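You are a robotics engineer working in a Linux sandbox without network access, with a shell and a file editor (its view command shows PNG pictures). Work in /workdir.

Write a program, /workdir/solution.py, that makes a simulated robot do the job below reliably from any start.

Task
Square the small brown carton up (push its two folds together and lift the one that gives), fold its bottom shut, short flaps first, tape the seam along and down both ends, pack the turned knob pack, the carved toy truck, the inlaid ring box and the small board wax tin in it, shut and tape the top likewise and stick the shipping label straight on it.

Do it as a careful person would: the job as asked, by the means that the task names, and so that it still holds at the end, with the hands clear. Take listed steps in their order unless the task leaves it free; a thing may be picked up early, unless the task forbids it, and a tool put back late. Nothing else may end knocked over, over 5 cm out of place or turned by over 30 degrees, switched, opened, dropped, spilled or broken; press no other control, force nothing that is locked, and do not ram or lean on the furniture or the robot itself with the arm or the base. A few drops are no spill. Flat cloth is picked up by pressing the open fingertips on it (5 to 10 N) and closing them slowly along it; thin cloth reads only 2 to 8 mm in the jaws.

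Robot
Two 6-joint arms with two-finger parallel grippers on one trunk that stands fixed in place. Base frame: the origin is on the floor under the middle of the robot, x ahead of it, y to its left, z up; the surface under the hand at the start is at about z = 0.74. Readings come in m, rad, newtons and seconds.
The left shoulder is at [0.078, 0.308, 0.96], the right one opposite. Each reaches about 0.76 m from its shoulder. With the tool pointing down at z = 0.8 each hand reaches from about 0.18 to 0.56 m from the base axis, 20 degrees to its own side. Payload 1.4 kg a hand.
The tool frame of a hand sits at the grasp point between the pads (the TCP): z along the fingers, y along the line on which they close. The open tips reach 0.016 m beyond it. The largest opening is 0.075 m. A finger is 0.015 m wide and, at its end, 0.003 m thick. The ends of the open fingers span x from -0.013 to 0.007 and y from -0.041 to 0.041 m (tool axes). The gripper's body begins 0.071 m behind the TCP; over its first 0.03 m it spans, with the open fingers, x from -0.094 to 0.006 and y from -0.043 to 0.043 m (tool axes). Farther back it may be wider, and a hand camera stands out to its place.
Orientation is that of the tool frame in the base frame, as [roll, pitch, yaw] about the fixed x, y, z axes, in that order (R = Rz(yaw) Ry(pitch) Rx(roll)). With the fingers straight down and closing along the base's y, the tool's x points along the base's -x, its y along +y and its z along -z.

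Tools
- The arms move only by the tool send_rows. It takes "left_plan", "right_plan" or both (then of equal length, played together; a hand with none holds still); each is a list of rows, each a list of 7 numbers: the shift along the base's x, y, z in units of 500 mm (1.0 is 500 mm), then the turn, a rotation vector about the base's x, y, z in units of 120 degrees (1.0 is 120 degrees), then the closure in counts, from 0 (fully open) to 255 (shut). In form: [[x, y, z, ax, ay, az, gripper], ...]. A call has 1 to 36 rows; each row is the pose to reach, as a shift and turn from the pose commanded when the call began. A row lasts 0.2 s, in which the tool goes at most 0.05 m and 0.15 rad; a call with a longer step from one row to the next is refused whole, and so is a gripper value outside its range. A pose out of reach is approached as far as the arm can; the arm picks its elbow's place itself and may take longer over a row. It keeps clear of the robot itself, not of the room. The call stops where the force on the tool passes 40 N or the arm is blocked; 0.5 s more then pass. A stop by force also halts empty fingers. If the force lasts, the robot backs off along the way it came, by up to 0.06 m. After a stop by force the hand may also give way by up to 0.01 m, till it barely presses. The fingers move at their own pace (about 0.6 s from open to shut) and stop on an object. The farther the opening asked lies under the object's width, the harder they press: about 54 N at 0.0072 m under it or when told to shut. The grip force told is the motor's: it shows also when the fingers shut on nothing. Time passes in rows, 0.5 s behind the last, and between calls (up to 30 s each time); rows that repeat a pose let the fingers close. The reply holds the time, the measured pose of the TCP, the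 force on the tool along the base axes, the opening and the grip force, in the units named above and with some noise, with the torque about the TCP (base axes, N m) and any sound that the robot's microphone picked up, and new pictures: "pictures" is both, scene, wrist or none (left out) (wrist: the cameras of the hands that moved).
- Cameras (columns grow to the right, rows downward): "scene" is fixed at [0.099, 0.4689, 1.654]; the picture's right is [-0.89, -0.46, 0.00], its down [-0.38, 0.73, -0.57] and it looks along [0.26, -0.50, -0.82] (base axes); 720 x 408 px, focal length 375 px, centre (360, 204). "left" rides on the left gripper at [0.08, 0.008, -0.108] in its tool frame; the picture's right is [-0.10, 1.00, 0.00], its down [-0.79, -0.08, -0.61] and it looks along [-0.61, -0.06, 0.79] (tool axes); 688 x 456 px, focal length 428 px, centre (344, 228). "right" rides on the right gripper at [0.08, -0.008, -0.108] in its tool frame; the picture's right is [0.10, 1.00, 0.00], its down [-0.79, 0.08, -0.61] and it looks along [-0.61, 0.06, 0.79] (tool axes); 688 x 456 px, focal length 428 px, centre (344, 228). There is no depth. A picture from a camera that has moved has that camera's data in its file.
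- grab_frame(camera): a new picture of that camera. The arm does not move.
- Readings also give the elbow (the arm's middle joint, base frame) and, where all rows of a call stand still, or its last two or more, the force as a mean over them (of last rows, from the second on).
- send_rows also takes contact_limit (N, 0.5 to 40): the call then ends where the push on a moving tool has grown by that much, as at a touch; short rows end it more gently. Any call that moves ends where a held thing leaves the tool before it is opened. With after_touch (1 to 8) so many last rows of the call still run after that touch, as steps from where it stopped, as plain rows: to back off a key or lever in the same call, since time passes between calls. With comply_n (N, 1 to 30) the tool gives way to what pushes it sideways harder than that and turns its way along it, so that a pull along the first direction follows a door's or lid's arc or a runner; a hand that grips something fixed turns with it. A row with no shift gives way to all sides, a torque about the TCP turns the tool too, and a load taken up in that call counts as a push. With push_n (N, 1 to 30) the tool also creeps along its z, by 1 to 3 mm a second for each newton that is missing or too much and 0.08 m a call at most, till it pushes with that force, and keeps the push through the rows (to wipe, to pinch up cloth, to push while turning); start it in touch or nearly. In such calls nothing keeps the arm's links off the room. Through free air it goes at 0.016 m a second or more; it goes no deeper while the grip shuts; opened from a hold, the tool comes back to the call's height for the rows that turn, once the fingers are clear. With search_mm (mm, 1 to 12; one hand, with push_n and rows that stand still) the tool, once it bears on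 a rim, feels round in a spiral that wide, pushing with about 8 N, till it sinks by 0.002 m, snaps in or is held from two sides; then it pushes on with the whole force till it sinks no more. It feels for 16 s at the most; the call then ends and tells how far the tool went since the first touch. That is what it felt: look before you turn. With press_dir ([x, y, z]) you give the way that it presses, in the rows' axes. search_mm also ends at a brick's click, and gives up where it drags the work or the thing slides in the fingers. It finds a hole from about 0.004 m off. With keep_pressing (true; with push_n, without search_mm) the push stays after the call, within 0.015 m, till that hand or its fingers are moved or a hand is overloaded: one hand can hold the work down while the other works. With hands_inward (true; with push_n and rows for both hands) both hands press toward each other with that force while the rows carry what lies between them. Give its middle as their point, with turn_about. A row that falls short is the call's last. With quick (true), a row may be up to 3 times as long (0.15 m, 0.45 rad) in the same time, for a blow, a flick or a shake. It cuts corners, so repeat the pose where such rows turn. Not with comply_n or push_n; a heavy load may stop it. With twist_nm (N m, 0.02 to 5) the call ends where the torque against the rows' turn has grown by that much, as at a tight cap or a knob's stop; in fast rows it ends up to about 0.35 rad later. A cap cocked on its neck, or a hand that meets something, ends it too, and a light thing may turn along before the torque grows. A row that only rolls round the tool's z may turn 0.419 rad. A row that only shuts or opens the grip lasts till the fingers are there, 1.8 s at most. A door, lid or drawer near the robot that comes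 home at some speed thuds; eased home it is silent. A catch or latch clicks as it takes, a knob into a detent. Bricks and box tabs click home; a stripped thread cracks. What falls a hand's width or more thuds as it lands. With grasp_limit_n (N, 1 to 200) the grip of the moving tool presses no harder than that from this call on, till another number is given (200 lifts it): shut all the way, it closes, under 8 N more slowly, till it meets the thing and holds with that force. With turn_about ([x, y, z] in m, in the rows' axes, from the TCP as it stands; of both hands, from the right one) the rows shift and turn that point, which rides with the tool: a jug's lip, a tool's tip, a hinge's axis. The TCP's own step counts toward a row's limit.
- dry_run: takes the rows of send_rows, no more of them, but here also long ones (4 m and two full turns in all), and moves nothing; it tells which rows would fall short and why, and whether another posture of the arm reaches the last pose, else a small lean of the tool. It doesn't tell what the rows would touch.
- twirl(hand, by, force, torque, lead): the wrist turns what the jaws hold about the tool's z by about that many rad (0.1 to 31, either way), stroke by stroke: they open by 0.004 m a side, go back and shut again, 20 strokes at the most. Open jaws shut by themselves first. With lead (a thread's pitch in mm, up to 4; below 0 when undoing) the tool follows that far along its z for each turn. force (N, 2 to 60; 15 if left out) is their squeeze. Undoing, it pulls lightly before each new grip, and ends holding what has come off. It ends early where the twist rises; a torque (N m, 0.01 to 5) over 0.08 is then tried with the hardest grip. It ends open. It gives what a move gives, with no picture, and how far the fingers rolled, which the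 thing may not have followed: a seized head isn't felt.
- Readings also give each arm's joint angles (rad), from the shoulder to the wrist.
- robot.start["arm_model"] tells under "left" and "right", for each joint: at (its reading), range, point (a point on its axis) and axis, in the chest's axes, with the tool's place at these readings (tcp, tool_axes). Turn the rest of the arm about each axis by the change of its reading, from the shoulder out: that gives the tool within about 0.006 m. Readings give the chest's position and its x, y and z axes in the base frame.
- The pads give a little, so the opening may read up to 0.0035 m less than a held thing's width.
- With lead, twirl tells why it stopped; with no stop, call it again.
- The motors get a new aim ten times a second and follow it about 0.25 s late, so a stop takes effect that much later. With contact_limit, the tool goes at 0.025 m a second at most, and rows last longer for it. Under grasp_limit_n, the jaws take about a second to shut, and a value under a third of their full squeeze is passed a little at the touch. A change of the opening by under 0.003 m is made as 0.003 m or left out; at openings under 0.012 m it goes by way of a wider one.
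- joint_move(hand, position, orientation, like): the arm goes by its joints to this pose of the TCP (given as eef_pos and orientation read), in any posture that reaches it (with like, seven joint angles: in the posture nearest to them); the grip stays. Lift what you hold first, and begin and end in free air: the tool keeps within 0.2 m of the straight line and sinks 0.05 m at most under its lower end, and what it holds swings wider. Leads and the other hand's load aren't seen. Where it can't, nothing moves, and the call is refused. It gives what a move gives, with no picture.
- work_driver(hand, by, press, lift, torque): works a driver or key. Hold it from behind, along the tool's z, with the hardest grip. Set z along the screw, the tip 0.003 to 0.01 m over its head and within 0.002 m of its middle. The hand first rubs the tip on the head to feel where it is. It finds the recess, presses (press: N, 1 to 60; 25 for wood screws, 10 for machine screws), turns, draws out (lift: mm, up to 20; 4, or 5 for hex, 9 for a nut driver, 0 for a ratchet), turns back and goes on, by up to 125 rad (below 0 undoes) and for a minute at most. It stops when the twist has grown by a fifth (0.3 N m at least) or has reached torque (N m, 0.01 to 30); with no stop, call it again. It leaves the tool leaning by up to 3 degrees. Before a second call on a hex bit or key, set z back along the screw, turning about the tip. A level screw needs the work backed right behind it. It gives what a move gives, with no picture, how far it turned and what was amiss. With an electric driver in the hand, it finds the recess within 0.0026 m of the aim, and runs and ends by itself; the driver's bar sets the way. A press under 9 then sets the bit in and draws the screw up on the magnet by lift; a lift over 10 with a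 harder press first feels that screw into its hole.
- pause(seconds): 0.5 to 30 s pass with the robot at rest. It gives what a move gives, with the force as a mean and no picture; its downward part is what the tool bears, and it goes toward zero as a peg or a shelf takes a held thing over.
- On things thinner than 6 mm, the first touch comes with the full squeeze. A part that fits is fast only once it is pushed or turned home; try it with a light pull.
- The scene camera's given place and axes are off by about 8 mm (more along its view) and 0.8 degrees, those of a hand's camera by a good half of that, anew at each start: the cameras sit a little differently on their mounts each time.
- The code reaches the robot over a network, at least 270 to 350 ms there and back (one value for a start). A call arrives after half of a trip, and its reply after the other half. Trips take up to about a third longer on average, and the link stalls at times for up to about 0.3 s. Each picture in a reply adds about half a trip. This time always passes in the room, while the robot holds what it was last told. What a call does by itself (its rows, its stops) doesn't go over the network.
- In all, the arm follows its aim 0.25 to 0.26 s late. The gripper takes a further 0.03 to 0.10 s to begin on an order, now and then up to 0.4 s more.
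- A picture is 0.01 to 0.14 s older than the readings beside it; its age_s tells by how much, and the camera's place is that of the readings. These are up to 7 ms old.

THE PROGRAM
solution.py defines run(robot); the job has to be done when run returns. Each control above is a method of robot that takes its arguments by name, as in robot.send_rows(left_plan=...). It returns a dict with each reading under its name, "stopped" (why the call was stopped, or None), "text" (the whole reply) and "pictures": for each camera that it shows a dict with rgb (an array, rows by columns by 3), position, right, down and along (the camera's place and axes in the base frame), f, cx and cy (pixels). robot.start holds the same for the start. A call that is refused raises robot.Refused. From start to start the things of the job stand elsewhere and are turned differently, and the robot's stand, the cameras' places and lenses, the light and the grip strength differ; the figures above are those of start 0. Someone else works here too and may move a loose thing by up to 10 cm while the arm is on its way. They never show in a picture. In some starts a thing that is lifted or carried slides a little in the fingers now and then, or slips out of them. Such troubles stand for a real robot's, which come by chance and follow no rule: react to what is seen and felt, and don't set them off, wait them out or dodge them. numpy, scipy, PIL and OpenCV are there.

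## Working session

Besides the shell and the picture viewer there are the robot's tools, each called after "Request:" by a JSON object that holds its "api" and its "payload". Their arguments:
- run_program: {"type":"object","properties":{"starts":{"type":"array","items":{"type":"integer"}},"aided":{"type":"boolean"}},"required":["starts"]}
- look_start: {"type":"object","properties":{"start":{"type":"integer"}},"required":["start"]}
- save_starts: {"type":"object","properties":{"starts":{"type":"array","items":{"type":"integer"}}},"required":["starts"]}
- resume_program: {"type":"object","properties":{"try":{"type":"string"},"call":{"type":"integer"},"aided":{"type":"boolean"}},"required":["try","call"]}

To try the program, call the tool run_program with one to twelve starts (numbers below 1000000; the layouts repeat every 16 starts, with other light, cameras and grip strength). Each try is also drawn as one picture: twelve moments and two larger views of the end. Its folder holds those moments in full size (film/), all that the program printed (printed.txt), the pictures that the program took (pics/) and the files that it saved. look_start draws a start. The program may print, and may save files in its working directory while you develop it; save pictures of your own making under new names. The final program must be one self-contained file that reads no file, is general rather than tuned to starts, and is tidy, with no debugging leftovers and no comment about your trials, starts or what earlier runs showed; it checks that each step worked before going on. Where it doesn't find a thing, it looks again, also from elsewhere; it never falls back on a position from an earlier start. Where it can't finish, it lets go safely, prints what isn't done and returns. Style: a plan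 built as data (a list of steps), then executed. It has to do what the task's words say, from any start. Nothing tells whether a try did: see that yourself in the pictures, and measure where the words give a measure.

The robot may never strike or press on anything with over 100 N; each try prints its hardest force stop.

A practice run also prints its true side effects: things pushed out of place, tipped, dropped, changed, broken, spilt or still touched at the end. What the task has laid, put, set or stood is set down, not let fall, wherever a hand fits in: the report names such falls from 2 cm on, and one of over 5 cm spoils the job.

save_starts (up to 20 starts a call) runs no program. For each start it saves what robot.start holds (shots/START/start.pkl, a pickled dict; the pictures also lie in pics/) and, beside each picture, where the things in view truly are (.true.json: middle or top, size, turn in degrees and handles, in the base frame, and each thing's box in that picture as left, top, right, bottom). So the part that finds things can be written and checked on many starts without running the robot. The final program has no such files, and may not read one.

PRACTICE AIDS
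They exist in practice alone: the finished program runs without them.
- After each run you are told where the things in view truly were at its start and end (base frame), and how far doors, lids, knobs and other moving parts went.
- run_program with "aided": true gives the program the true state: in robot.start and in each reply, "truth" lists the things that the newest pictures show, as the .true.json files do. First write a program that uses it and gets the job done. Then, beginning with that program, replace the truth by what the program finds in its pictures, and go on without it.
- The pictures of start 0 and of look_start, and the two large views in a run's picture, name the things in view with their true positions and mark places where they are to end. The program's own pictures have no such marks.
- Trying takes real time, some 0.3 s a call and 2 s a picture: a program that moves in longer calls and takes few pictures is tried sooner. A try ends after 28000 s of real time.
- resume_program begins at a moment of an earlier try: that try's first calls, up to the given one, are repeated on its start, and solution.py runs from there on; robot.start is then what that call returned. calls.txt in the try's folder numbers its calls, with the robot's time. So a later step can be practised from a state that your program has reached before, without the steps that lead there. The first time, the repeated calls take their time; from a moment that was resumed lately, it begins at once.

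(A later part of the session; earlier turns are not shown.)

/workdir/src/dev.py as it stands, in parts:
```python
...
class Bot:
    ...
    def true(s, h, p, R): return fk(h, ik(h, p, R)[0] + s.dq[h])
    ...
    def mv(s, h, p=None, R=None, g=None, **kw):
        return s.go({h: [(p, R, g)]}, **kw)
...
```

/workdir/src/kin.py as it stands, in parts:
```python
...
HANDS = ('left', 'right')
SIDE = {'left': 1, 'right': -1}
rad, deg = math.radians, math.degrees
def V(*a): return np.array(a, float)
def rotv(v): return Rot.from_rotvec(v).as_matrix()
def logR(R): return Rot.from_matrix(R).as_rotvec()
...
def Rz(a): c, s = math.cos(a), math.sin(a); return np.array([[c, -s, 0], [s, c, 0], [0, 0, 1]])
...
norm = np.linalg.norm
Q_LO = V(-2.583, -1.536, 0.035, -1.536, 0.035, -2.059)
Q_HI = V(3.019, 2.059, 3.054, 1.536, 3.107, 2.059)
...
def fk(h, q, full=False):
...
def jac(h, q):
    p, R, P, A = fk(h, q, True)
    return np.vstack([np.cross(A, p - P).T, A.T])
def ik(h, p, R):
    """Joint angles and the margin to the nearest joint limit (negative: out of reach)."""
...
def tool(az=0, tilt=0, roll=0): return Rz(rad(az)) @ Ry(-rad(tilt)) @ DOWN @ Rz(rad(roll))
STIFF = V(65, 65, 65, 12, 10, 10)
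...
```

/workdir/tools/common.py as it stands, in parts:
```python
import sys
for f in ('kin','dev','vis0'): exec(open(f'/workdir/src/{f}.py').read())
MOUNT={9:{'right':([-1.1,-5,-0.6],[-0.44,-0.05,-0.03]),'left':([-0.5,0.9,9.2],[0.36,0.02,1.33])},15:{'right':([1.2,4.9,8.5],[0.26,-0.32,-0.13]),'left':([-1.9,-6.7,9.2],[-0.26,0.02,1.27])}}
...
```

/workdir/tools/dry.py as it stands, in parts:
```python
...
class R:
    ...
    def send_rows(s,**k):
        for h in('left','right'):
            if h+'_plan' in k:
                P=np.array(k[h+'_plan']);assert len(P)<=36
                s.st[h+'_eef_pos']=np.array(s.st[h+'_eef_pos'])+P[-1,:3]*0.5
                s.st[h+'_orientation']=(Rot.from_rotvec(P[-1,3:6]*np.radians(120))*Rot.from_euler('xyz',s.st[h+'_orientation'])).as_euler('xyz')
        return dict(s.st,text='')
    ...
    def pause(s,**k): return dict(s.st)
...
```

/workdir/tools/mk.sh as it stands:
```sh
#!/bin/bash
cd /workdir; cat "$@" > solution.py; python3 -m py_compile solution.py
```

```bash
cd /workdir; ls pics; ls runs/002_start7/pics runs/003_start7/pics runs/004_start9/pics | grep png | tr '\n' ' '; python3 - <<'EOF'
import json,glob
for f in sorted(glob.glob('/workdir/runs/011_start9/pics/*.true.json'))[:1]:
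    print(f)
import pickle
L=pickle.load(open('/workdir/runs/011_start9/log.pkl','rb'))
for t in L[3]['truth']:
    if 'carton' in t['name']: print(t)
print(L[6]['text'])
EOF
```

```text
a.png
all0.png
all1.png
000_left.png 000_right.png 000_scene.png 000_left.png 000_right.png 000_scene.png 002_scene.png 005_right.png 009_right.png 013_right.png 017_right.png 021_right.png 025_right.png 029_right.png 030_scene.png 000_left.png 000_right.png 000_scene.png 002_scene.png {'name': 'small brown carton', 'centre': [0.463, -0.142, 0.757], 'size': [0.22, 0.101, 0.004], 'yaw': -95.0, 'tilt': 8, 'foot_top_z': [0.74, 0.774]}
{'name': 'small brown carton inside', 'top': [0.42, -0.127, 0.833], 'size': [0.208, 0.138], 'yaw': -95.0}
{'name': 'small brown carton left wall', 'centre': [0.466, -0.106, 0.758], 'moves': 'turns', 'axis': [-1.0, 0.09, 0.0], 'pivot': [0.46, -0.18, 0.77], 'now': 2.0, 'shut_open': [90.0, 0.0]}
{'name': 'small brown carton left top flap', 'centre': [0.551, -0.114, 0.758], 'handles': [[0.58, -0.116, 0.758]], 'moves': 'turns', 'axis': [0.09, 0.98, -0.17], 'pivot': [0.513, -0.11, 0.758], 'now': 0.0, 'shut_open': [90.0, 0.0]}
{'name': 'small brown carton left bottom flap', 'centre': [0.382, -0.099, 0.758], 'handles': [[0.35, -0.12, 0.763]], 'moves': 'turns', 'axis': [-0.09, -0.98, 0.17], 'pivot': [0.42, -0.102, 0.758], 'now': 0.0, 'shut_open': [90.0, 0.0]}
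{'name': 'small brown carton back wall', 'centre': [0.45, -0.289, 0.786], 'moves': 'turns', 'axis': [-1.0, 0.09, 0.0], 'pivot': [0.44, -0.397, 0.8], 'now': 178.0, 'shut_open': [90.0, 0.0]}
{'name': 'small brown carton front top flap', 'centre': [0.552, -0.15, 0.757], 'handles': [[0.581, -0.152, 0.757]], 'moves': 'turns', 'axis': [-0.09, -0.99, 0.14], 'pivot': [0.514, -0.146, 0.757], 'now': 0.0, 'shut_open': [90.0, 0.0]}
{'name': 'small brown carton front bottom flap', 'centre': [0.375, -0.134, 0.757], 'handles': [[0.348, -0.096, 0.752]], 'moves': 'turns', 'axis': [0.09, 0.99, -0.14], 'pivot': [0.413, -0.137, 0.757], 'now': 0.0, 'shut_open': [90.0, 0.0]}
{'name': 'small brown carton back bottom flap', 'centre': [0.362, -0.281, 0.786], 'handles': [[0.329, -0.313, 0.791]], 'moves': 'turns', 'axis': [-0.09, -0.99, 0.14], 'pivot': [0.4, -0.284, 0.786], 'now': 0.0, 'shut_open': [90.0, 0.0]}
{'name': 'small brown carton back top flap', 'centre': [0.539, -0.296, 0.786], 'handles': [[0.568, -0.299, 0.786]], 'moves': 'turns', 'axis': [0.09, 0.99, -0.14], 'pivot': [0.5, -0.293, 0.786], 'now': 0.0, 'shut_open': [90.0, 0.0]}
time_s: 27.9
left_eef_pos: [0.4668, -0.0496, 0.7663]
left_orientation: [-2.958, 0.279, 3.058]
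left_wrist_force: [-3.6, 3.1, 0.6]
left_wrist_torque: [0.12, -0.03, -0.03]
left_finger_gap: 0.0
left_grip_force: 43.2
left_joint angles: [0.665, 1.082, 0.0, 1.045, 0.682, 1.567, 0.555]
left_elbow: [0.2589, 0.1441, 1.0841]
right_eef_pos: [0.4414, -0.4108, 0.8004]
right_orientation: [2.698, 0.002, 3.04]
right_wrist_force: [0.7, -0.4, 0.3]
right_wrist_torque: [-0.09, -0.02, 0.07]
right_finger_gap: 0.0
right_grip_force: 43.1
right_joint angles: [-0.419, 0.939, 0.0, 1.244, 1.105, 1.15, -0.351]
right_elbow: [0.273, -0.3951, 1.116]
left joints allow a turn about the tool's z of: [2.618, -1.396]
right joints allow a turn about the tool's z of: [2.443, -1.745]
chest position: [-0.0002, 0.0, 0.9601]
chest axes: [[1.0, -0.0001, 0.0], [0.0001, 1.0, 0.0], [0.0, 0.0, 1.0]]
stops so far: 1
stopped in row 6 (left hand): the arm was blocked (hand on something outside); the commanded pose is now the measured one
```

View /workdir/runs/010_start9/film/11_21s.png

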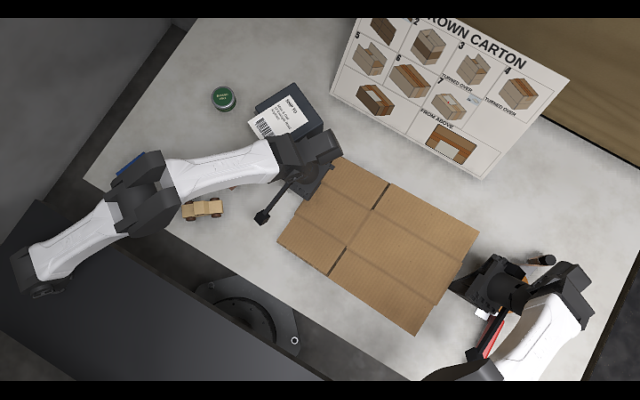

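```bash
cd /workdir; ls runs/011_start9/pics runs/010_start9/pics; cat tools/sheet.py tools/crop.py; python3 tools/sheet.py pics/a.png 3 0.65 runs/003_start7/pics/*_right.png runs/003_start7/pics/030_scene.png runs/004_start9/pics/*_right.png
```

```text
runs/010_start9/pics:
000_left.json
000_left.png
000_right.json
000_right.png
000_scene.json
000_scene.png
008_scene.json
008_scene.png
010_scene.json
010_scene.png
012_scene.json
012_scene.png
014_scene.json
014_scene.png

runs/011_start9/pics:
016_scene.json
016_scene.png
024_scene.json
024_scene.png
import sys
from PIL import Image, ImageDraw
# sheet.py out cols scale files...
out, cols, sc = sys.argv[1], int(sys.argv[2]), float(sys.argv[3])
ims = [Image.open(f).convert('RGB') for f in sys.argv[4:]]
ims = [i.resize((int(i.width*sc), int(i.height*sc)), Image.LANCZOS) for i in ims]
w = max(i.width for i in ims); h = max(i.height for i in ims)
W = Image.new('RGB', (w*cols, h*((len(ims)+cols-1)//cols)))
for k, i in enumerate(ims):
    ImageDraw.Draw(i).text((3, 3), sys.argv[4+k].split('/')[-1], fill=(255, 255, 0))
    W.paste(i, (k % cols*w, k//cols*h))
W.save(out)
import sys
from PIL import Image, ImageDraw
# crop.py cols scale x0 y0 x1 y1 files...
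cols, sc = int(sys.argv[1]), float(sys.argv[2]); box = tuple(map(int, sys.argv[3:7])); fs = sys.argv[7:]
ims = [Image.open(f).convert('RGB').crop(box) for f in fs]
ims = [i.resize((int(i.width*sc), int(i.height*sc)), Image.LANCZOS) for i in ims]
w, h = ims[0].size
W = Image.new('RGB', (w*cols, h*((len(ims)+cols-1)//cols)))
for k, i in enumerate(ims):
    ImageDraw.Draw(i).text((3, 3), fs[k].split('/')[-1], fill=(255, 0, 255))
    W.paste(i, (k % cols*w, k//cols*h))
W.save('/workdir/pics/a.png')
```

View /workdir/pics/a.png

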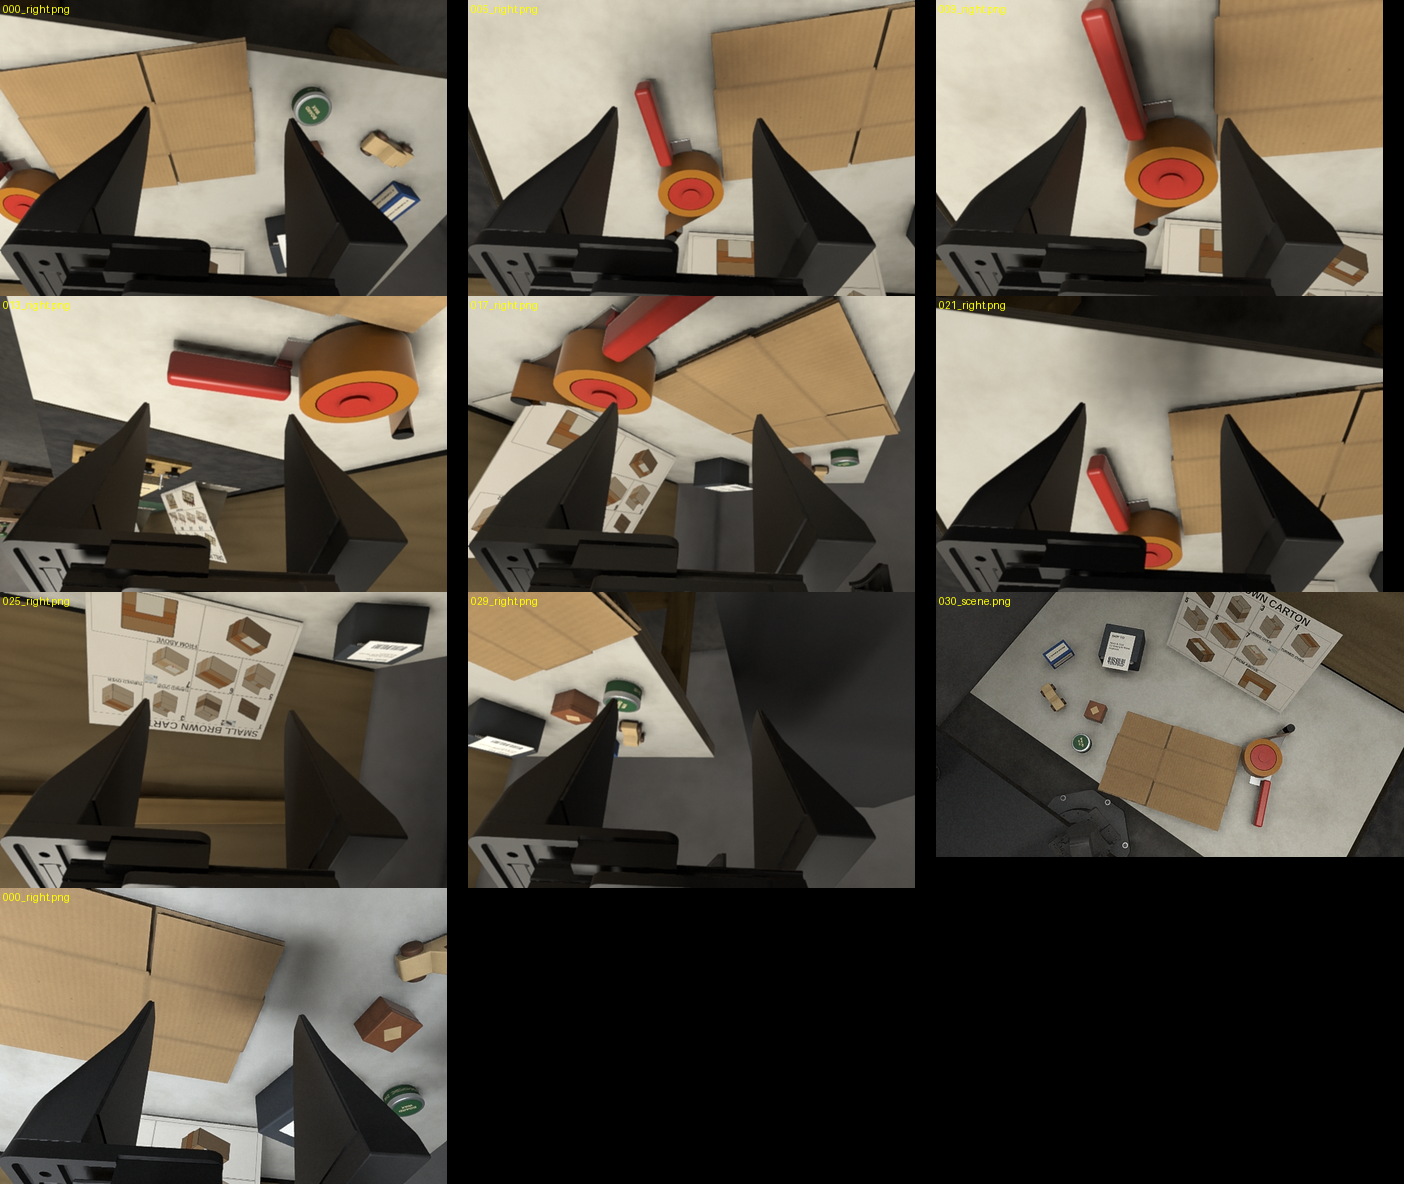

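```bash
cd /workdir; cat > src/e7.py <<'EOF'
def run(robot):
    rng = np.random.default_rng(1); out = []
    rd = lambda r, h: (np.array(r[h + '_eef_pos']), Rot.from_euler('xyz', r[h + '_orientation']).as_matrix())
    cmd = {h: rd(robot.start, h) for h in HANDS}
    qc = {h: ik(h, *cmd[h])[0] for h in HANDS}
    for k in range(48):
        args = {}; new = {}
        for h in HANDS:
            while True:
                if k % 4 == 0:
                    p = V(rng.uniform(0.28, 0.5), SIDE[h] * rng.uniform(0.2, 0.42), rng.uniform(0.88, 1.0))
                    q, m = ik(h, p, tool(rng.uniform(-20, 20), rng.uniform(0, 40), rng.uniform(-30, 30)))
                    if m > 0.15: break
                else:
                    q = qc[h] + rng.uniform(-1, 1, 6) * 0.06; break
            new[h] = q
        n = max(2, *[math.ceil(abs(new[h] - qc[h]).max() / 0.06) for h in HANDS])
        for h in HANDS:
            P = [fk(h, qc[h] + (new[h] - qc[h]) * j / n) for j in range(1, n + 1)]
            args[h + '_plan'] = [[*map(float, (p - cmd[h][0]) / 0.5), *map(float, logR(R @ cmd[h][1].T) / rad(120)), 0] for p, R in P]
            cmd[h] = P[-1]
        r = robot.send_rows(**args)
        r2 = robot.pause(seconds=0.5) if k % 6 == 0 else None
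        qc = new
        out.append((dict(qc), {a: r[a] for a in r if a != 'pictures'}, r2 and {a: r2[a] for a in r2 if a != 'pictures'}))
        if r['stopped'] or 'reach' in r['text']: print(k, r['text'][-200:]); break
    pickle.dump(out, open('id.pkl', 'wb'))
EOF
tools/mk.sh src/kin.py src/e7.py
```

```text
(no output)
```

Request:
{"api": "run_program", "payload": {"starts": [9,25,3]}}

```text
start 9: the program ran to its end; ended at 99 s after 56 calls; force stops 0; side effects: none; picture: runs/012_start9/film.png
truly, at the start (base frame, m): small brown carton middle [0.464, -0.133, 0.742], turned -95.0 degrees; turned knob pack middle [0.32, 0.332, 0.758], turned -18.0 degrees; small brown carton inside top [0.419, -0.129, 0.818], turned -95.0 degrees; carved toy truck middle [0.323, 0.158, 0.759], turned -51.0 degrees; inlaid ring box middle [0.426, 0.146, 0.759], turned -104.0 degrees; small board wax tin middle [0.573, 0.263, 0.755], turned -50.0 degrees; shipping label middle [0.575, 0.106, 0.815], turned -115.0 degrees; small brown carton left bottom flap middle [0.382, -0.091, 0.748], turned to 0.0 degrees (shut 90.0, open 0.0); small brown carton front bottom flap middle [0.375, -0.125, 0.742], turned to 0.0 degrees (shut 90.0, open 0.0); small brown carton left wall middle [0.467, -0.098, 0.748], turned to 2.0 degrees (shut 90.0, open 0.0); small brown carton back bottom flap middle [0.362, -0.274, 0.751], turned to 0.0 degrees (shut 90.0, open 0.0); small brown carton left top flap middle [0.552, -0.106, 0.748], turned to 0.0 degrees (shut 90.0, open 0.0); small brown carton back wall middle [0.45, -0.283, 0.751], turned to 178.0 degrees (shut 90.0, open 0.0); small brown carton front top flap middle [0.552, -0.141, 0.742], turned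 to 0.0 degrees (shut 90.0, open 0.0); label feeder middle [0.599, 0.095, 0.777], turned -115.0 degrees; small brown carton back top flap middle [0.538, -0.291, 0.751], turned to 0.0 degrees (shut 90.0, open 0.0)
truly, at the end (base frame, m): small brown carton middle [0.464, -0.133, 0.742], turned -95.0 degrees; turned knob pack middle [0.32, 0.332, 0.758], turned -18.0 degrees; small brown carton inside top [0.419, -0.129, 0.818], turned -95.0 degrees; carved toy truck middle [0.323, 0.158, 0.759], turned -51.0 degrees; inlaid ring box middle [0.426, 0.146, 0.759], turned -104.0 degrees; small board wax tin middle [0.573, 0.263, 0.755], turned -50.0 degrees; shipping label middle [0.575, 0.106, 0.815], turned -115.0 degrees; red tape gun middle [0.476, -0.512, 0.769], turned 0.0 degrees; small brown carton back wall middle [0.45, -0.283, 0.751], turned to 178.0 degrees (shut 90.0, open 0.0); small brown carton back top flap middle [0.538, -0.291, 0.751], turned to 0.0 degrees (shut 90.0, open 0.0); small brown carton back bottom flap middle [0.362, -0.274, 0.751], turned to 0.0 degrees (shut 90.0, open 0.0); small brown carton front top flap middle [0.552, -0.141, 0.742], turned to 0.0 degrees (shut 90.0, open 0.0); small brown carton front bottom flap middle [0.375, -0.125, 0.742], turned to 0.0 degrees (shut 90.0, open 0.0); label feeder middle [0.599, 0.095, 0.777], turned -115.0 degrees; small brown carton left wall middle [0.467, -0.098, 0.748], turned to 2.0 degrees (shut 90.0, open 0.0); small brown carton left top flap middle [0.552, -0.106, 0.748], turned to 0.0 degrees (shut 90.0, open 0.0)
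truly, parts that move: small brown carton left bottom flap turns from 90 (shut) to 0 (open) degrees: 0 at the start, 0 to 0 on the way, 0 at the end; small brown carton front bottom flap turns from 90 (shut) to 0 (open) degrees: 0 at the start, 0 to 0 on the way, 0 at the end; small brown carton left wall turns from 90 (shut) to 0 (open) degrees: 2 at the start, 2 to 2 on the way, 2 at the end; small brown carton back bottom flap turns from 90 (shut) to 0 (open) degrees: 0 at the start, 0 to 0 on the way, 0 at the end; small brown carton left top flap turns from 90 (shut) to 0 (open) degrees: 0 at the start, 0 to 0 on the way, 0 at the end; small brown carton back wall turns from 90 (shut) to 0 (open) degrees: 178 at the start, 178 to 178 on the way, 178 at the end; small brown carton front top flap turns from 90 (shut) to 0 (open) degrees: 0 at the start, 0 to 0 on the way, 0 at the end; small brown carton back top flap turns from 90 (shut) to 0 (open) degrees: 0 at the start, 0 to 0 on the way, 0 at the end

start 25: the program ran to its end; ended at 99 s after 56 calls; force stops 0; side effects: none; picture: runs/012_start25/film.png
truly, at the start (base frame, m): small brown carton middle [0.464, -0.133, 0.742], turned -95.0 degrees; turned knob pack middle [0.32, 0.332, 0.758], turned -18.0 degrees; small brown carton inside top [0.419, -0.129, 0.818], turned -95.0 degrees; carved toy truck middle [0.323, 0.158, 0.759], turned -51.0 degrees; inlaid ring box middle [0.426, 0.146, 0.759], turned -104.0 degrees; small board wax tin middle [0.573, 0.263, 0.755], turned -50.0 degrees; shipping label middle [0.575, 0.106, 0.815], turned -115.0 degrees; small brown carton left bottom flap middle [0.382, -0.091, 0.748], turned to 0.0 degrees (shut 90.0, open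 0.0); small brown carton front bottom flap middle [0.375, -0.125, 0.742], turned to 0.0 degrees (shut 90.0, open 0.0); small brown carton left wall middle [0.467, -0.098, 0.748], turned to 2.0 degrees (shut 90.0, open 0.0); small brown carton back bottom flap middle [0.362, -0.274, 0.751], turned to 0.0 degrees (shut 90.0, open 0.0); small brown carton back wall middle [0.45, -0.283, 0.751], turned to 178.0 degrees (shut 90.0, open 0.0); label feeder middle [0.599, 0.095, 0.777], turned -115.0 degrees; small brown carton left top flap middle [0.552, -0.106, 0.748], turned to 0.0 degrees (shut 90.0, open 0.0); small brown carton front top flap middle [0.552, -0.141, 0.742], turned to 0.0 degrees (shut 90.0, open 0.0); small brown carton back top flap middle [0.538, -0.291, 0.751], turned to 0.0 degrees (shut 90.0, open 0.0)
truly, at the end (base frame, m): small brown carton middle [0.464, -0.133, 0.742], turned -95.0 degrees; turned knob pack middle [0.32, 0.332, 0.758], turned -18.0 degrees; small brown carton inside top [0.419, -0.129, 0.818], turned -95.0 degrees; carved toy truck middle [0.323, 0.158, 0.759], turned -51.0 degrees; inlaid ring box middle [0.426, 0.146, 0.759], turned -104.0 degrees; small board wax tin middle [0.573, 0.263, 0.755], turned -50.0 degrees; shipping label middle [0.575, 0.106, 0.815], turned -115.0 degrees; red tape gun middle [0.476, -0.512, 0.769], turned 0.0 degrees; small brown carton back wall middle [0.45, -0.283, 0.751], turned to 178.0 degrees (shut 90.0, open 0.0); small brown carton back top flap middle [0.538, -0.291, 0.751], turned to 0.0 degrees (shut 90.0, open 0.0); small brown carton back bottom flap middle [0.362, -0.274, 0.751], turned to 0.0 degrees (shut 90.0, open 0.0); small brown carton front top flap middle [0.552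, -0.141, 0.742], turned to 0.0 degrees (shut 90.0, open 0.0); small brown carton front bottom flap middle [0.375, -0.125, 0.742], turned to 0.0 degrees (shut 90.0, open 0.0); label feeder middle [0.599, 0.095, 0.777], turned -115.0 degrees; small brown carton left wall middle [0.467, -0.098, 0.748], turned to 2.0 degrees (shut 90.0, open 0.0); small brown carton left top flap middle [0.552, -0.106, 0.748], turned to 0.0 degrees (shut 90.0, open 0.0)
truly, parts that move: small brown carton left bottom flap turns from 90 (shut) to 0 (open) degrees: 0 at the start, 0 to 0 on the way, 0 at the end; small brown carton front bottom flap turns from 90 (shut) to 0 (open) degrees: 0 at the start, 0 to 0 on the way, 0 at the end; small brown carton left wall turns from 90 (shut) to 0 (open) degrees: 2 at the start, 2 to 2 on the way, 2 at the end; small brown carton back bottom flap turns from 90 (shut) to 0 (open) degrees: 0 at the start, 0 to 0 on the way, 0 at the end; small brown carton back wall turns from 90 (shut) to 0 (open) degrees: 178 at the start, 178 to 178 on the way, 178 at the end; small brown carton left top flap turns from 90 (shut) to 0 (open) degrees: 0 at the start, 0 to 0 on the way, 0 at the end; small brown carton front top flap turns from 90 (shut) to 0 (open) degrees: 0 at the start, 0 to 0 on the way, 0 at the end; small brown carton back top flap turns from 90 (shut) to 0 (open) degrees: 0 at the start, 0 to 0 on the way, 0 at the end

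start 3: the program ran to its end; ended at 99 s after 56 calls; force stops 0; side effects: none; picture: runs/012_start3/film.png
truly, at the start (base frame, m): turned knob pack middle [0.52, 0.119, 0.758], turned -159.0 degrees; small brown carton inside top [0.262, -0.26, 0.818], turned -66.0 degrees; carved toy truck middle [0.278, -0.017, 0.759], turned 30.0 degrees; inlaid ring box middle [0.394, 0.002, 0.759], turned -19.0 degrees; small board wax tin middle [0.284, 0.165, 0.755], turned -17.0 degrees; shipping label middle [0.488, -0.011, 0.815], turned -88.0 degrees; small brown carton left wall middle [0.288, -0.209, 0.748], turned to 2.0 degrees (shut 90.0, open 0.0); small brown carton left top flap middle [0.365, -0.174, 0.748], turned to 0.0 degrees (shut 90.0, open 0.0); small brown carton front top flap middle [0.383, -0.205, 0.742], turned to 0.0 degrees (shut 90.0, open 0.0); small brown carton left bottom flap middle [0.21, -0.244, 0.748], turned to 0.0 degrees (shut 90.0, open 0.0); small brown carton front bottom flap middle [0.221, -0.278, 0.742], turned to 0.0 degrees (shut 90.0, open 0.0); small brown carton back wall middle [0.364, -0.378, 0.751], turned to 178.0 degrees (shut 90.0, open 0.0); small brown carton back top flap middle [0.445, -0.341, 0.751], turned to 0.0 degrees (shut 90.0, open 0.0); small brown carton back bottom flap middle [0.283, -0.414, 0.751], turned to 0.0 degrees (shut 90.0, open 0.0); label feeder middle [0.514, -0.01, 0.777], turned -88.0 degrees; carton leaflet middle [0.665, -0.323, 0.873], turned -87.0 degrees
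truly, at the end (base frame, m): turned knob pack middle [0.52, 0.119, 0.758], turned -159.0 degrees; small brown carton inside top [0.262, -0.26, 0.818], turned -66.0 degrees; carved toy truck middle [0.278, -0.017, 0.759], turned 30.0 degrees; inlaid ring box middle [0.394, 0.002, 0.759], turned -19.0 degrees; small board wax tin middle [0.284, 0.165, 0.755], turned -17.0 degrees; shipping label middle [0.488, -0.011, 0.815], turned -88.0 degrees; small brown carton back top flap middle [0.445, -0.341, 0.751], turned to 0.0 degrees (shut 90.0, open 0.0); carton leaflet middle [0.665, -0.323, 0.873], turned -87.0 degrees; small brown carton back wall middle [0.364, -0.378, 0.751], turned to 178.0 degrees (shut 90.0, open 0.0); red tape gun middle [0.356, -0.57, 0.769], turned -21.0 degrees; small brown carton back bottom flap middle [0.283, -0.414, 0.751], turned to 0.0 degrees (shut 90.0, open 0.0); small brown carton front top flap middle [0.383, -0.205, 0.742], turned to 0.0 degrees (shut 90.0, open 0.0); small brown carton left top flap middle [0.365, -0.174, 0.748], turned to 0.0 degrees (shut 90.0, open 0.0); small brown carton left wall middle [0.288, -0.209, 0.748], turned to 2.0 degrees (shut 90.0, open 0.0); small brown carton front bottom flap middle [0.221, -0.278, 0.742], turned to 0.0 degrees (shut 90.0, open 0.0); small brown carton left bottom flap middle [0.21, -0.244, 0.748], turned to 0.0 degrees (shut 90.0, open 0.0)
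truly, parts that move: small brown carton left wall turns from 90 (shut) to 0 (open) degrees: 2 at the start, 2 to 2 on the way, 2 at the end; small brown carton left top flap turns from 90 (shut) to 0 (open) degrees: 0 at the start, 0 to 0 on the way, 0 at the end; small brown carton front top flap turns from 90 (shut) to 0 (open) degrees: 0 at the start, 0 to 0 on the way, 0 at the end; small brown carton left bottom flap turns from 90 (shut) to 0 (open) degrees: 0 at the start, 0 to 0 on the way, 0 at the end; small brown carton front bottom flap turns from 90 (shut) to 0 (open) degrees: 0 at the start, 0 to 0 on the way, 0 at the end; small brown carton back wall turns from 90 (shut) to 0 (open) degrees: 178 at the start, 178 to 178 on the way, 178 at the end; small brown carton back top flap turns from 90 (shut) to 0 (open) degrees: 0 at the start, 0 to 0 on the way, 0 at the end; small brown carton back bottom flap turns from 90 (shut) to 0 (open) degrees: 0 at the start, 0 to 0 on the way, 0 at the end
```

```bash
ls /workdir/runs
```

```text
002_start7
003_start7
004_start15
004_start9
005_start15
005_start9
006_start9
007_start9
008_start9
009_start9
010_start9
011_start9
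012_start25
012_start3
012_start9
```

```bash
cd /workdir; cat > tools/fr.py <<'EOF'
import sys; sys.path.insert(0,'/workdir/src')
from kin import *
import matplotlib; matplotlib.use('Agg'); import matplotlib.pyplot as plt
fig,ax=plt.subplots(2,6,figsize=(18,7))
for s,c in zip((9,25,3),'rgb'):
    D=pickle.load(open(f'/workdir/runs/012_start{s}/id.pkl','rb'))
    for i,h in enumerate(HANDS):
        qc=np.array([d[0][h] for d in D]); qm=np.array([np.array(d[1][h+'_joint angles'])[[0,1,3,4,5,6]] for d in D])
        e=(qm-qc)[1:]; dq=qc[1:]-qm[:-1]
        for j in range(6): ax[i,j].plot(dq[:,j].clip(-.1,.1),e[:,j],c+'.'); ax[i,j].grid(True)
        print(s,h,'pause drift',np.round(np.max([abs(np.array(d[2][h+'_joint angles'])-d[1][h+'_joint angles']) for d in D if d[2]],0),3))
plt.tight_layout(); plt.savefig('/workdir/pics/a.png',dpi=75)
EOF
python3 tools/fr.py
```

```text
Traceback (most recent call last):
  File "/workdir/tools/fr.py", line 3, in <module>
    import matplotlib; matplotlib.use('Agg'); import matplotlib.pyplot as plt
    ^^^^^^^^^^^^^^^^^
ModuleNotFoundError: No module named 'matplotlib'
```

View /workdir/pics/a.png

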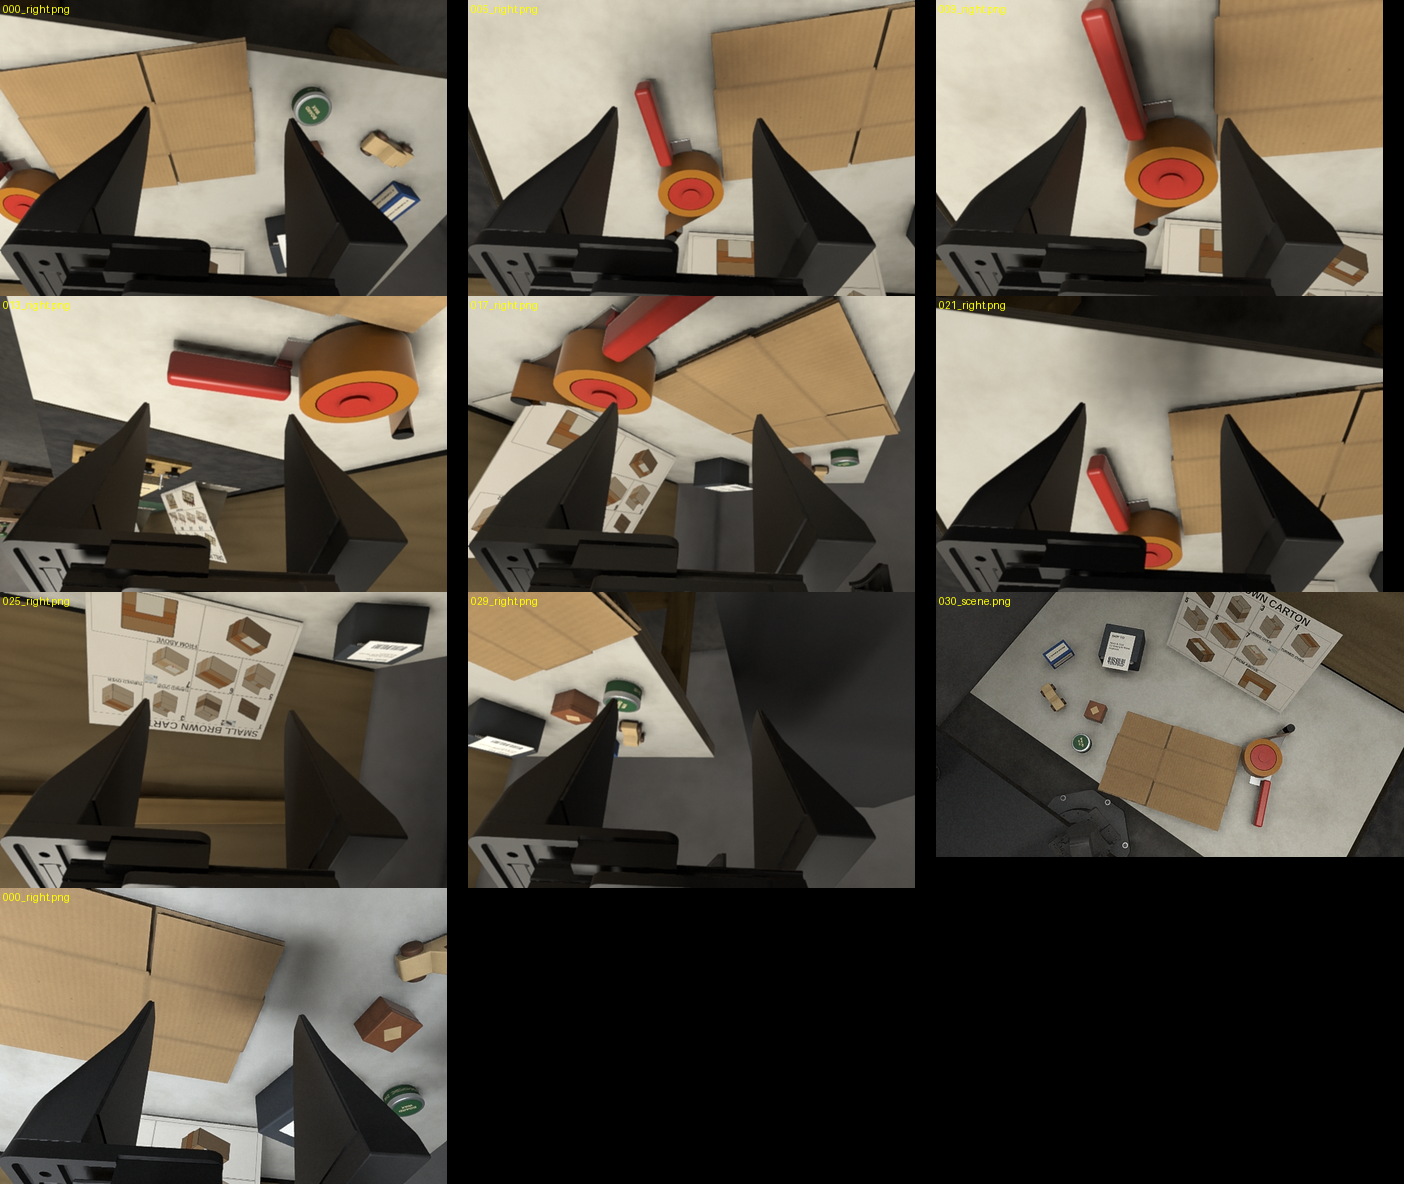

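```bash
cd /workdir; cat > tools/fr.py <<'EOF'
import sys; sys.path.insert(0,'/workdir/src')
from kin import *
np.set_printoptions(precision=1,suppress=True,linewidth=150)
for s in (9,25,3):
    D=pickle.load(open(f'/workdir/runs/012_start{s}/id.pkl','rb'))
    for i,h in enumerate(HANDS):
        qc=np.array([d[0][h] for d in D]); qm=np.array([np.array(d[1][h+'_joint angles'])[[0,1,3,4,5,6]] for d in D])
        e=(qm-qc)[1:]; mv=qm[1:]-qm[:-1]; o=[]
        for j in range(6):
            ok=abs(mv[:,j])>0.004
            A=np.c_[np.ones(ok.sum()),-np.sign(mv[ok,j])]; x=np.linalg.lstsq(A,e[ok,j],rcond=None)[0]
            o.append('%5.1f %4.1f (%.1f)'%(*x*1000,np.std(A@x-e[ok,j])*1000))
        print(s,h[0],' | '.join(o),'drift',np.max([abs(np.array(d[2][h+'_joint angles'])-d[1][h+'_joint angles']) for d in D if d[2]],0)*1000)
EOF
python3 tools/fr.py
```

```text
9 l  -0.2  3.5 (2.4) |   1.0 11.5 (3.9) |   1.9  8.2 (3.7) |  -0.9  6.3 (3.6) |   0.2  5.2 (2.5) |  -1.4  7.4 (2.9) drift [2. 2. 0. 0. 0. 2. 0.]
9 r  -1.7  5.9 (3.4) |   1.6  9.2 (4.2) |   1.4  8.0 (5.0) |  -0.3  7.8 (3.1) |  -2.5  7.2 (3.3) |  -1.2  7.5 (3.2) drift [2. 2. 0. 4. 0. 2. 2.]
25 l   0.5  3.5 (2.8) |   0.1 10.6 (3.9) |   2.1  8.7 (4.8) |  -0.1  7.6 (3.7) |  -0.2  5.3 (2.8) |   0.5  6.7 (2.9) drift [2. 0. 0. 0. 2. 2. 2.]
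25 r  -1.7  4.9 (3.3) |   0.2  9.0 (5.2) |   2.4  7.9 (5.2) |  -1.0  8.0 (3.6) |  -1.3  4.7 (2.8) |  -1.4  6.6 (3.9) drift [0. 0. 0. 4. 0. 2. 2.]
3 l   0.7  4.5 (1.7) |   0.3 10.1 (4.3) |   3.2  9.0 (3.3) |  -1.6  8.0 (3.5) |   0.9  5.7 (3.0) |  -0.2  6.7 (2.2) drift [2. 2. 0. 0. 0. 0. 2.]
3 r  -0.9  4.8 (2.1) |   2.6  9.9 (4.3) |  -0.4  9.2 (4.4) |   2.8  8.1 (3.6) |  -0.2  7.3 (3.4) |  -0.7  8.4 (3.0) drift [6. 2. 0. 1. 2. 7. 5.]
```

```bash
cd /workdir; cat > src/bot.py <<'EOF'
DRAG = V(4.5, 10, 8.5, 7.5, 6, 7) / 1000
TIP = V(-0.002, 0, 0.016)
class Trouble(Exception): pass
class Way:
    """A waypoint: the tool point `pt` at p, the tool turned to R, exerting the force F there. None keeps what is."""
    def __init__(s, p=None, R=None, grip=None, F=(0, 0, 0), pt=TIP, joints=False):
        s.p, s.R, s.grip, s.F, s.pt, s.joints = p, R, grip, V(*F), pt, joints
class Arm:
    def __init__(s, h, reply):
        s.h = h; s.dq = np.zeros(6); s.load = None
        s.grip = 0 if reply[h + '_finger_gap'] > 0.07 else 255
        s.take(reply); s.reset()
    def take(s, reply):
        h = s.h
        s.read = V(*reply[h + '_eef_pos']), Rot.from_euler('xyz', reply[h + '_orientation']).as_matrix()
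        s.q_read = ik(h, *s.read)[0]
        s.gap = reply[h + '_finger_gap']; s.force = V(*reply[h + '_wrist_force'])
    def reset(s):
        s.cmd = s.read; s.q = s.q_read + s.dq; s.slip = np.zeros(6); s.trim = np.zeros(6); s.push = np.zeros(6)
    def pose(s, pt=TIP):
        p, R = fk(s.h, s.q_read + s.dq); return p + R @ pt, R
    def goal(s, pt=TIP):
        p, R = fk(s.h, s.q); return p + R @ pt, R
    def give(s, q, pt, F):
        return jac(s.h, q).T @ np.r_[F, np.cross(fk(s.h, q)[1] @ pt, F)] / STIFF
    def solve(s, p, R, pt):
        q, margin = ik(s.h, p - R @ pt, R)
        if margin < 0 and norm(fk(s.h, q)[0] + R @ pt - p) > 1e-4 or min((q - s.dq - Q_LO).min(), (Q_HI - q + s.dq).min()) < 0:
            raise Trouble(f'the {s.h} arm cannot reach {np.round(p, 3)} {np.round(q, 2)}')
        return q
    def ends(s, w):
        p0, R0 = s.goal(w.pt)
        return p0, R0, p0 if w.p is None else V(*w.p), R0 if w.R is None else w.R
    def count(s, w, step, turn):
        p0, R0, p1, R1 = s.ends(w)
        n = max(norm(p1 - p0) / step, norm(logR(R1 @ R0.T)) / turn)
        return math.ceil(max(n, abs(s.solve(p1, R1, w.pt) - s.q).max() / turn, 1) - 1e-6)
    def rows(s, w, n):
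        p0, R0, p1, R1 = s.ends(w); q0, q1 = s.q, s.solve(p1, R1, w.pt)
        push0, push1 = s.push, s.give(q1, w.pt, w.F); turn = logR(R1 @ R0.T); out = []
        if w.grip is not None: s.grip = w.grip
        for k in np.arange(1, n + 1) / n:
            q = q0 + (q1 - q0) * k if w.joints else s.solve(p0 + (p1 - p0) * k, rotv(turn * k) @ R0, w.pt)
            s.slip = np.clip(s.slip + (q - s.q) / 0.003, -1, 1); s.trim = s.trim * math.exp(-norm(q - s.q) / 0.6)
            s.q, s.push = q, push0 + (push1 - push0) * k
            aim = q - s.dq + s.slip * DRAG + s.push + s.trim
            if s.load: aim = aim + s.give(q, s.load[0], V(0, 0, s.load[1]))
            out.append((*fk(s.h, np.clip(aim, Q_LO + 0.003, Q_HI - 0.003)), s.grip))
        return out
class Bot:
    def __init__(s, robot):
        s.robot = robot; s.last = robot.start
        s.arms = {h: Arm(h, robot.start) for h in HANDS}
        s.left, s.right = s.arms['left'], s.arms['right']
    def send(s, **kw):
        s.last = s.robot.send_rows(**kw)
        for a in s.arms.values(): a.take(s.last)
    def move(s, left=None, right=None, step=0.03, turn=0.12, hold=0, **kw):
        """Plays the hands' waypoints together. False where the call was stopped."""
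        ways = {s.arms[h]: w if isinstance(w, list) else [w] for h, w in (('left', left), ('right', right)) if w}
        rows = {a: [] for a in ways}; before = {a: dict(vars(a)) for a in ways}
        try:
            for k in range(max(map(len, ways.values()))):
                now = {a: w[k] for a, w in ways.items() if k < len(w)}
                n = max(a.count(w, step, turn) for a, w in now.items())
                for a in ways: rows[a] += a.rows(now[a], n) if a in now else rows[a][-1:] * n
        except Trouble:
            for a in ways: vars(a).update(before[a])
            raise
        fine = {a: [(*a.cmd, a.grip)] for a in ways}
        for k in range(len(rows[a])):
            n = math.ceil(max(max(norm(rows[a][k][0] - fine[a][-1][0]) / 0.048, norm(logR(rows[a][k][1] @ fine[a][-1][1].T)) / 0.145, 1e-3) for a in ways))
            for a in ways:
                (p0, R0, _), (p1, R1, grip) = fine[a][-1], rows[a][k]
                fine[a] += [(p0 + (p1 - p0) * j / n, rotv(logR(R1 @ R0.T) * j / n) @ R0, grip) for j in range(1, n + 1)]
        fine = {a: r[1:] + r[-1:] * hold for a, r in fine.items()}
        for k in range(0, len(fine[a]), 36):
            s.send(**{a.h + '_plan': [[*map(float, (p - a.cmd[0]) / 0.5), *map(float, logR(R @ a.cmd[1].T) / rad(120)), int(grip)]
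                                      for p, R, grip in r[k:k + 36]] for a, r in fine.items()}, **kw)
            if s.last['stopped'] or 'out of reach' in s.last['text']:
                for a in ways: a.reset()
                return False
            for a, r in fine.items(): a.cmd = r[k:k + 36][-1][:2]
        return True
    def settle(s, *hands, tol=0.0012, tries=2):
        """Takes out what is left between the goal and the readings, in free air."""
        for _ in range(tries):
            off = [s.arms[h] for h in hands if norm(s.arms[h].pose()[0] - s.arms[h].goal()[0]) > tol]
            if not off: return
            for a in off:
                miss = a.q - a.q_read - a.dq
                a.trim = a.trim + miss; a.slip = np.clip(a.slip + miss / 0.004, -1, 1)
            s.move(**{a.h: Way() for a in off}, hold=1)
EOF
cat > src/dev2.py <<'EOF'
DQ = {9: {'right': [0.48, -1.35, 1.37, -0.92, 0.66, -3.43], 'left': [-1.55, 0.12, 1.03, 2.88, -0.75, -1.78]},
      15: {'right': [-0.32, 0.36, -1.2, 3.05, 0.37, 0.26], 'left': [-0.85, -0.6, 1.12, 0.04, -0.6, -1.97]}}
import copy
def fmt(v, k=0): return '[' + ' '.join(f'{x:.{k}f}' for x in v) + ']'
class Dev(Bot):
    def __init__(s, robot, start=9, resume=None):
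        Bot.__init__(s, robot); s.n = 0; s.log = []; s.C, s.O = np.eye(3), V(0, 0, 0); s.quiet = False
        for h, a in s.arms.items(): a.dq = np.radians(DQ[start][h]); a.reset()
        if resume:
            s.log = [r for r in pickle.load(open(f'/workdir/runs/{resume[0]}/log.pkl', 'rb')) if r['n'] <= resume[1]]
            s.n = resume[1]
            for h, a in s.arms.items(): vars(a).update(s.log[-1]['arms'][h]); a.take(robot.start)
            for r in s.log: r['pictures'] = {}
    def note(s, r):
        s.n += 1; r = dict(r); r['n'] = s.n; s.log.append(r)
        if r.get('truth'): s.T = {t['name'].replace('small brown ', ''): t for t in r['truth']}
    def send(s, **kw):
        Bot.send(s, **kw); s.note(s.last)
        if s.last['stopped'] or 'out of reach' in s.last['text']: print('  NOTE', s.last['text'].split('\n')[-1][:200])
    def move(s, left=None, right=None, **kw):
        ok = Bot.move(s, left, right, **kw)
        s.log[-1]['arms'] = {h: copy.deepcopy(vars(a)) for h, a in s.arms.items()}
        if not s.quiet: s.say([h for h, w in (('left', left), ('right', right)) if w], [(w[-1] if isinstance(w, list) else w).pt for w in (left, right) if w])
        return ok
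    def say(s, hands=HANDS, pts=(TIP, TIP)):
        o = f'#{s.n}'
        for h, pt in zip(hands, pts):
            a = s.arms[h]; o += f" {h[0]} {fmt(s.C.T @ (a.pose(pt)[0] - s.O) * 1000)} F{fmt(s.C.T @ a.force)}" + (f' gap {a.gap*1000:.1f}' if 0.0005 < a.gap < 0.073 else '')
        print(o, s.state())
    def state(s):
        T = getattr(s, 'T', {})
        o = ' '.join(f"{''.join(w[0] for w in n.split()[1:-1])}{'W' if 'wall' in n else ''}={t['now']:.0f}" for n, t in sorted(T.items()) if 'now' in t and abs(t['now']) >= 0.5 and n != 'carton back wall')
        if 'carton' in T: o += f" c{fmt(V(*T['carton']['centre']) * 1000)} {T['carton']['yaw']:.0f} t{T['carton']['tilt']}"
        return o
    def pic(s, cam='scene'):
        r = s.robot.grab_frame(camera=cam); s.note(r); s.log[-1]['arms'] = {h: copy.deepcopy(vars(a)) for h, a in s.arms.items()}
        return r
    def frame(s, O, yaw): s.O, s.C = V(*O), Rz(rad(yaw))
    def W(s, x, y, z): return s.O + s.C @ V(x, y, z) / 1000
    def F(s, x, y, z): return s.C @ V(x, y, z)
def run(robot):
    b = make(robot)
    try: main(b)
    except Trouble as e: print('TROUBLE', e)
    finally: pickle.dump(b.log, open('log.pkl', 'wb'))
EOF
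cat > src/e8.py <<'EOF'
def make(robot): return Dev(robot, 9)
def main(b):
    b.frame((0.464, -0.133, 0.74), -95.2); W, F = b.W, b.F
    Rl = tool(-45, 22, 0); Rr = tool(-5, 3, 0)
    b.move(left=Way(W(-60, -10, 90), Rl, 255), right=Way(W(170, -150, 90), Rr, 255))
    b.move(left=Way(W(-60, -10, 25)), right=Way(W(170, -145, 20)), step=0.02)
    b.settle('left', 'right')
    b.move(left=Way(W(-60, -10, 9), F=(0, 0, -6)), right=Way(W(170, -140, 3)), step=0.01, hold=1)
    b.move(right=Way(W(170, -131, 3), F=F(0, 3, 0)), step=0.005, hold=1)
    arc = lambda a, f: Way(W(170, -56 - 75 * math.cos(rad(a)), 3 + 75 * math.sin(rad(a))), F=F(0, f * math.cos(rad(a)), -f * math.sin(rad(a)) * 0.5))
    b.move(right=[arc(a, 3) for a in (8, 16)], step=0.005, hold=1)
    b.move(right=[arc(a, 2) for a in (24, 32, 40)], step=0.005, hold=1)
    b.pic('right')
    b.move(right=Way(W(170, -160, 60)), step=0.01, hold=3)
    b.pic('right')
EOF
cat > tools/dry.py <<'EOF'
# runs solution.py against an ideal robot to catch slips before a real try
import runpy, sys, pickle, numpy as np
from scipy.spatial.transform import Rotation as Rot
class R:
    Refused=Exception
    def __init__(s,st): s.start=st; s.st=dict(st); s.st['truth']=st.get('truth',[]); s.st['stopped']=None
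    def send_rows(s,**k):
        for h in('left','right'):
            if h+'_plan' in k:
                P=np.array(k[h+'_plan']);assert len(P)<=36
                s.st[h+'_eef_pos']=np.array(s.st[h+'_eef_pos'])+P[-1,:3]*0.5
                s.st[h+'_orientation']=(Rot.from_rotvec(P[-1,3:6]*np.radians(120))*Rot.from_euler('xyz',s.st[h+'_orientation'])).as_euler('xyz')
        return dict(s.st,text='')
    def grab_frame(s,**k): return dict(s.st)
    def pause(s,**k): return dict(s.st)
if len(sys.argv)>2: st=[a for a in pickle.load(open(f'/workdir/runs/{sys.argv[1]}/log.pkl','rb')) if a.get('n',-1)<=int(sys.argv[2]) and 'left_eef_pos' in a][-1]
else: st=pickle.load(open(f'/workdir/shots/{sys.argv[1]}/start.pkl','rb'))
import os,io,contextlib; os.chdir('/tmp'); o=io.StringIO()
with contextlib.redirect_stdout(o): runpy.run_path('/workdir/solution.py')['run'](R(st))
L=o.getvalue().split('\n')
print('dry ok' if 'TROUBLE' not in o.getvalue() else '\n'.join(L[-3:]))
EOF
cat > tools/x.sh <<'EOF'
#!/bin/bash
# x.sh exp dryargs
cd /workdir; e=$1; shift; tools/mk.sh src/kin.py src/bot.py src/dev2.py src/$e.py && python3 tools/dry.py "$@"
EOF
chmod +x tools/x.sh; tools/x.sh e8 9
```

```text
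dry ok
```

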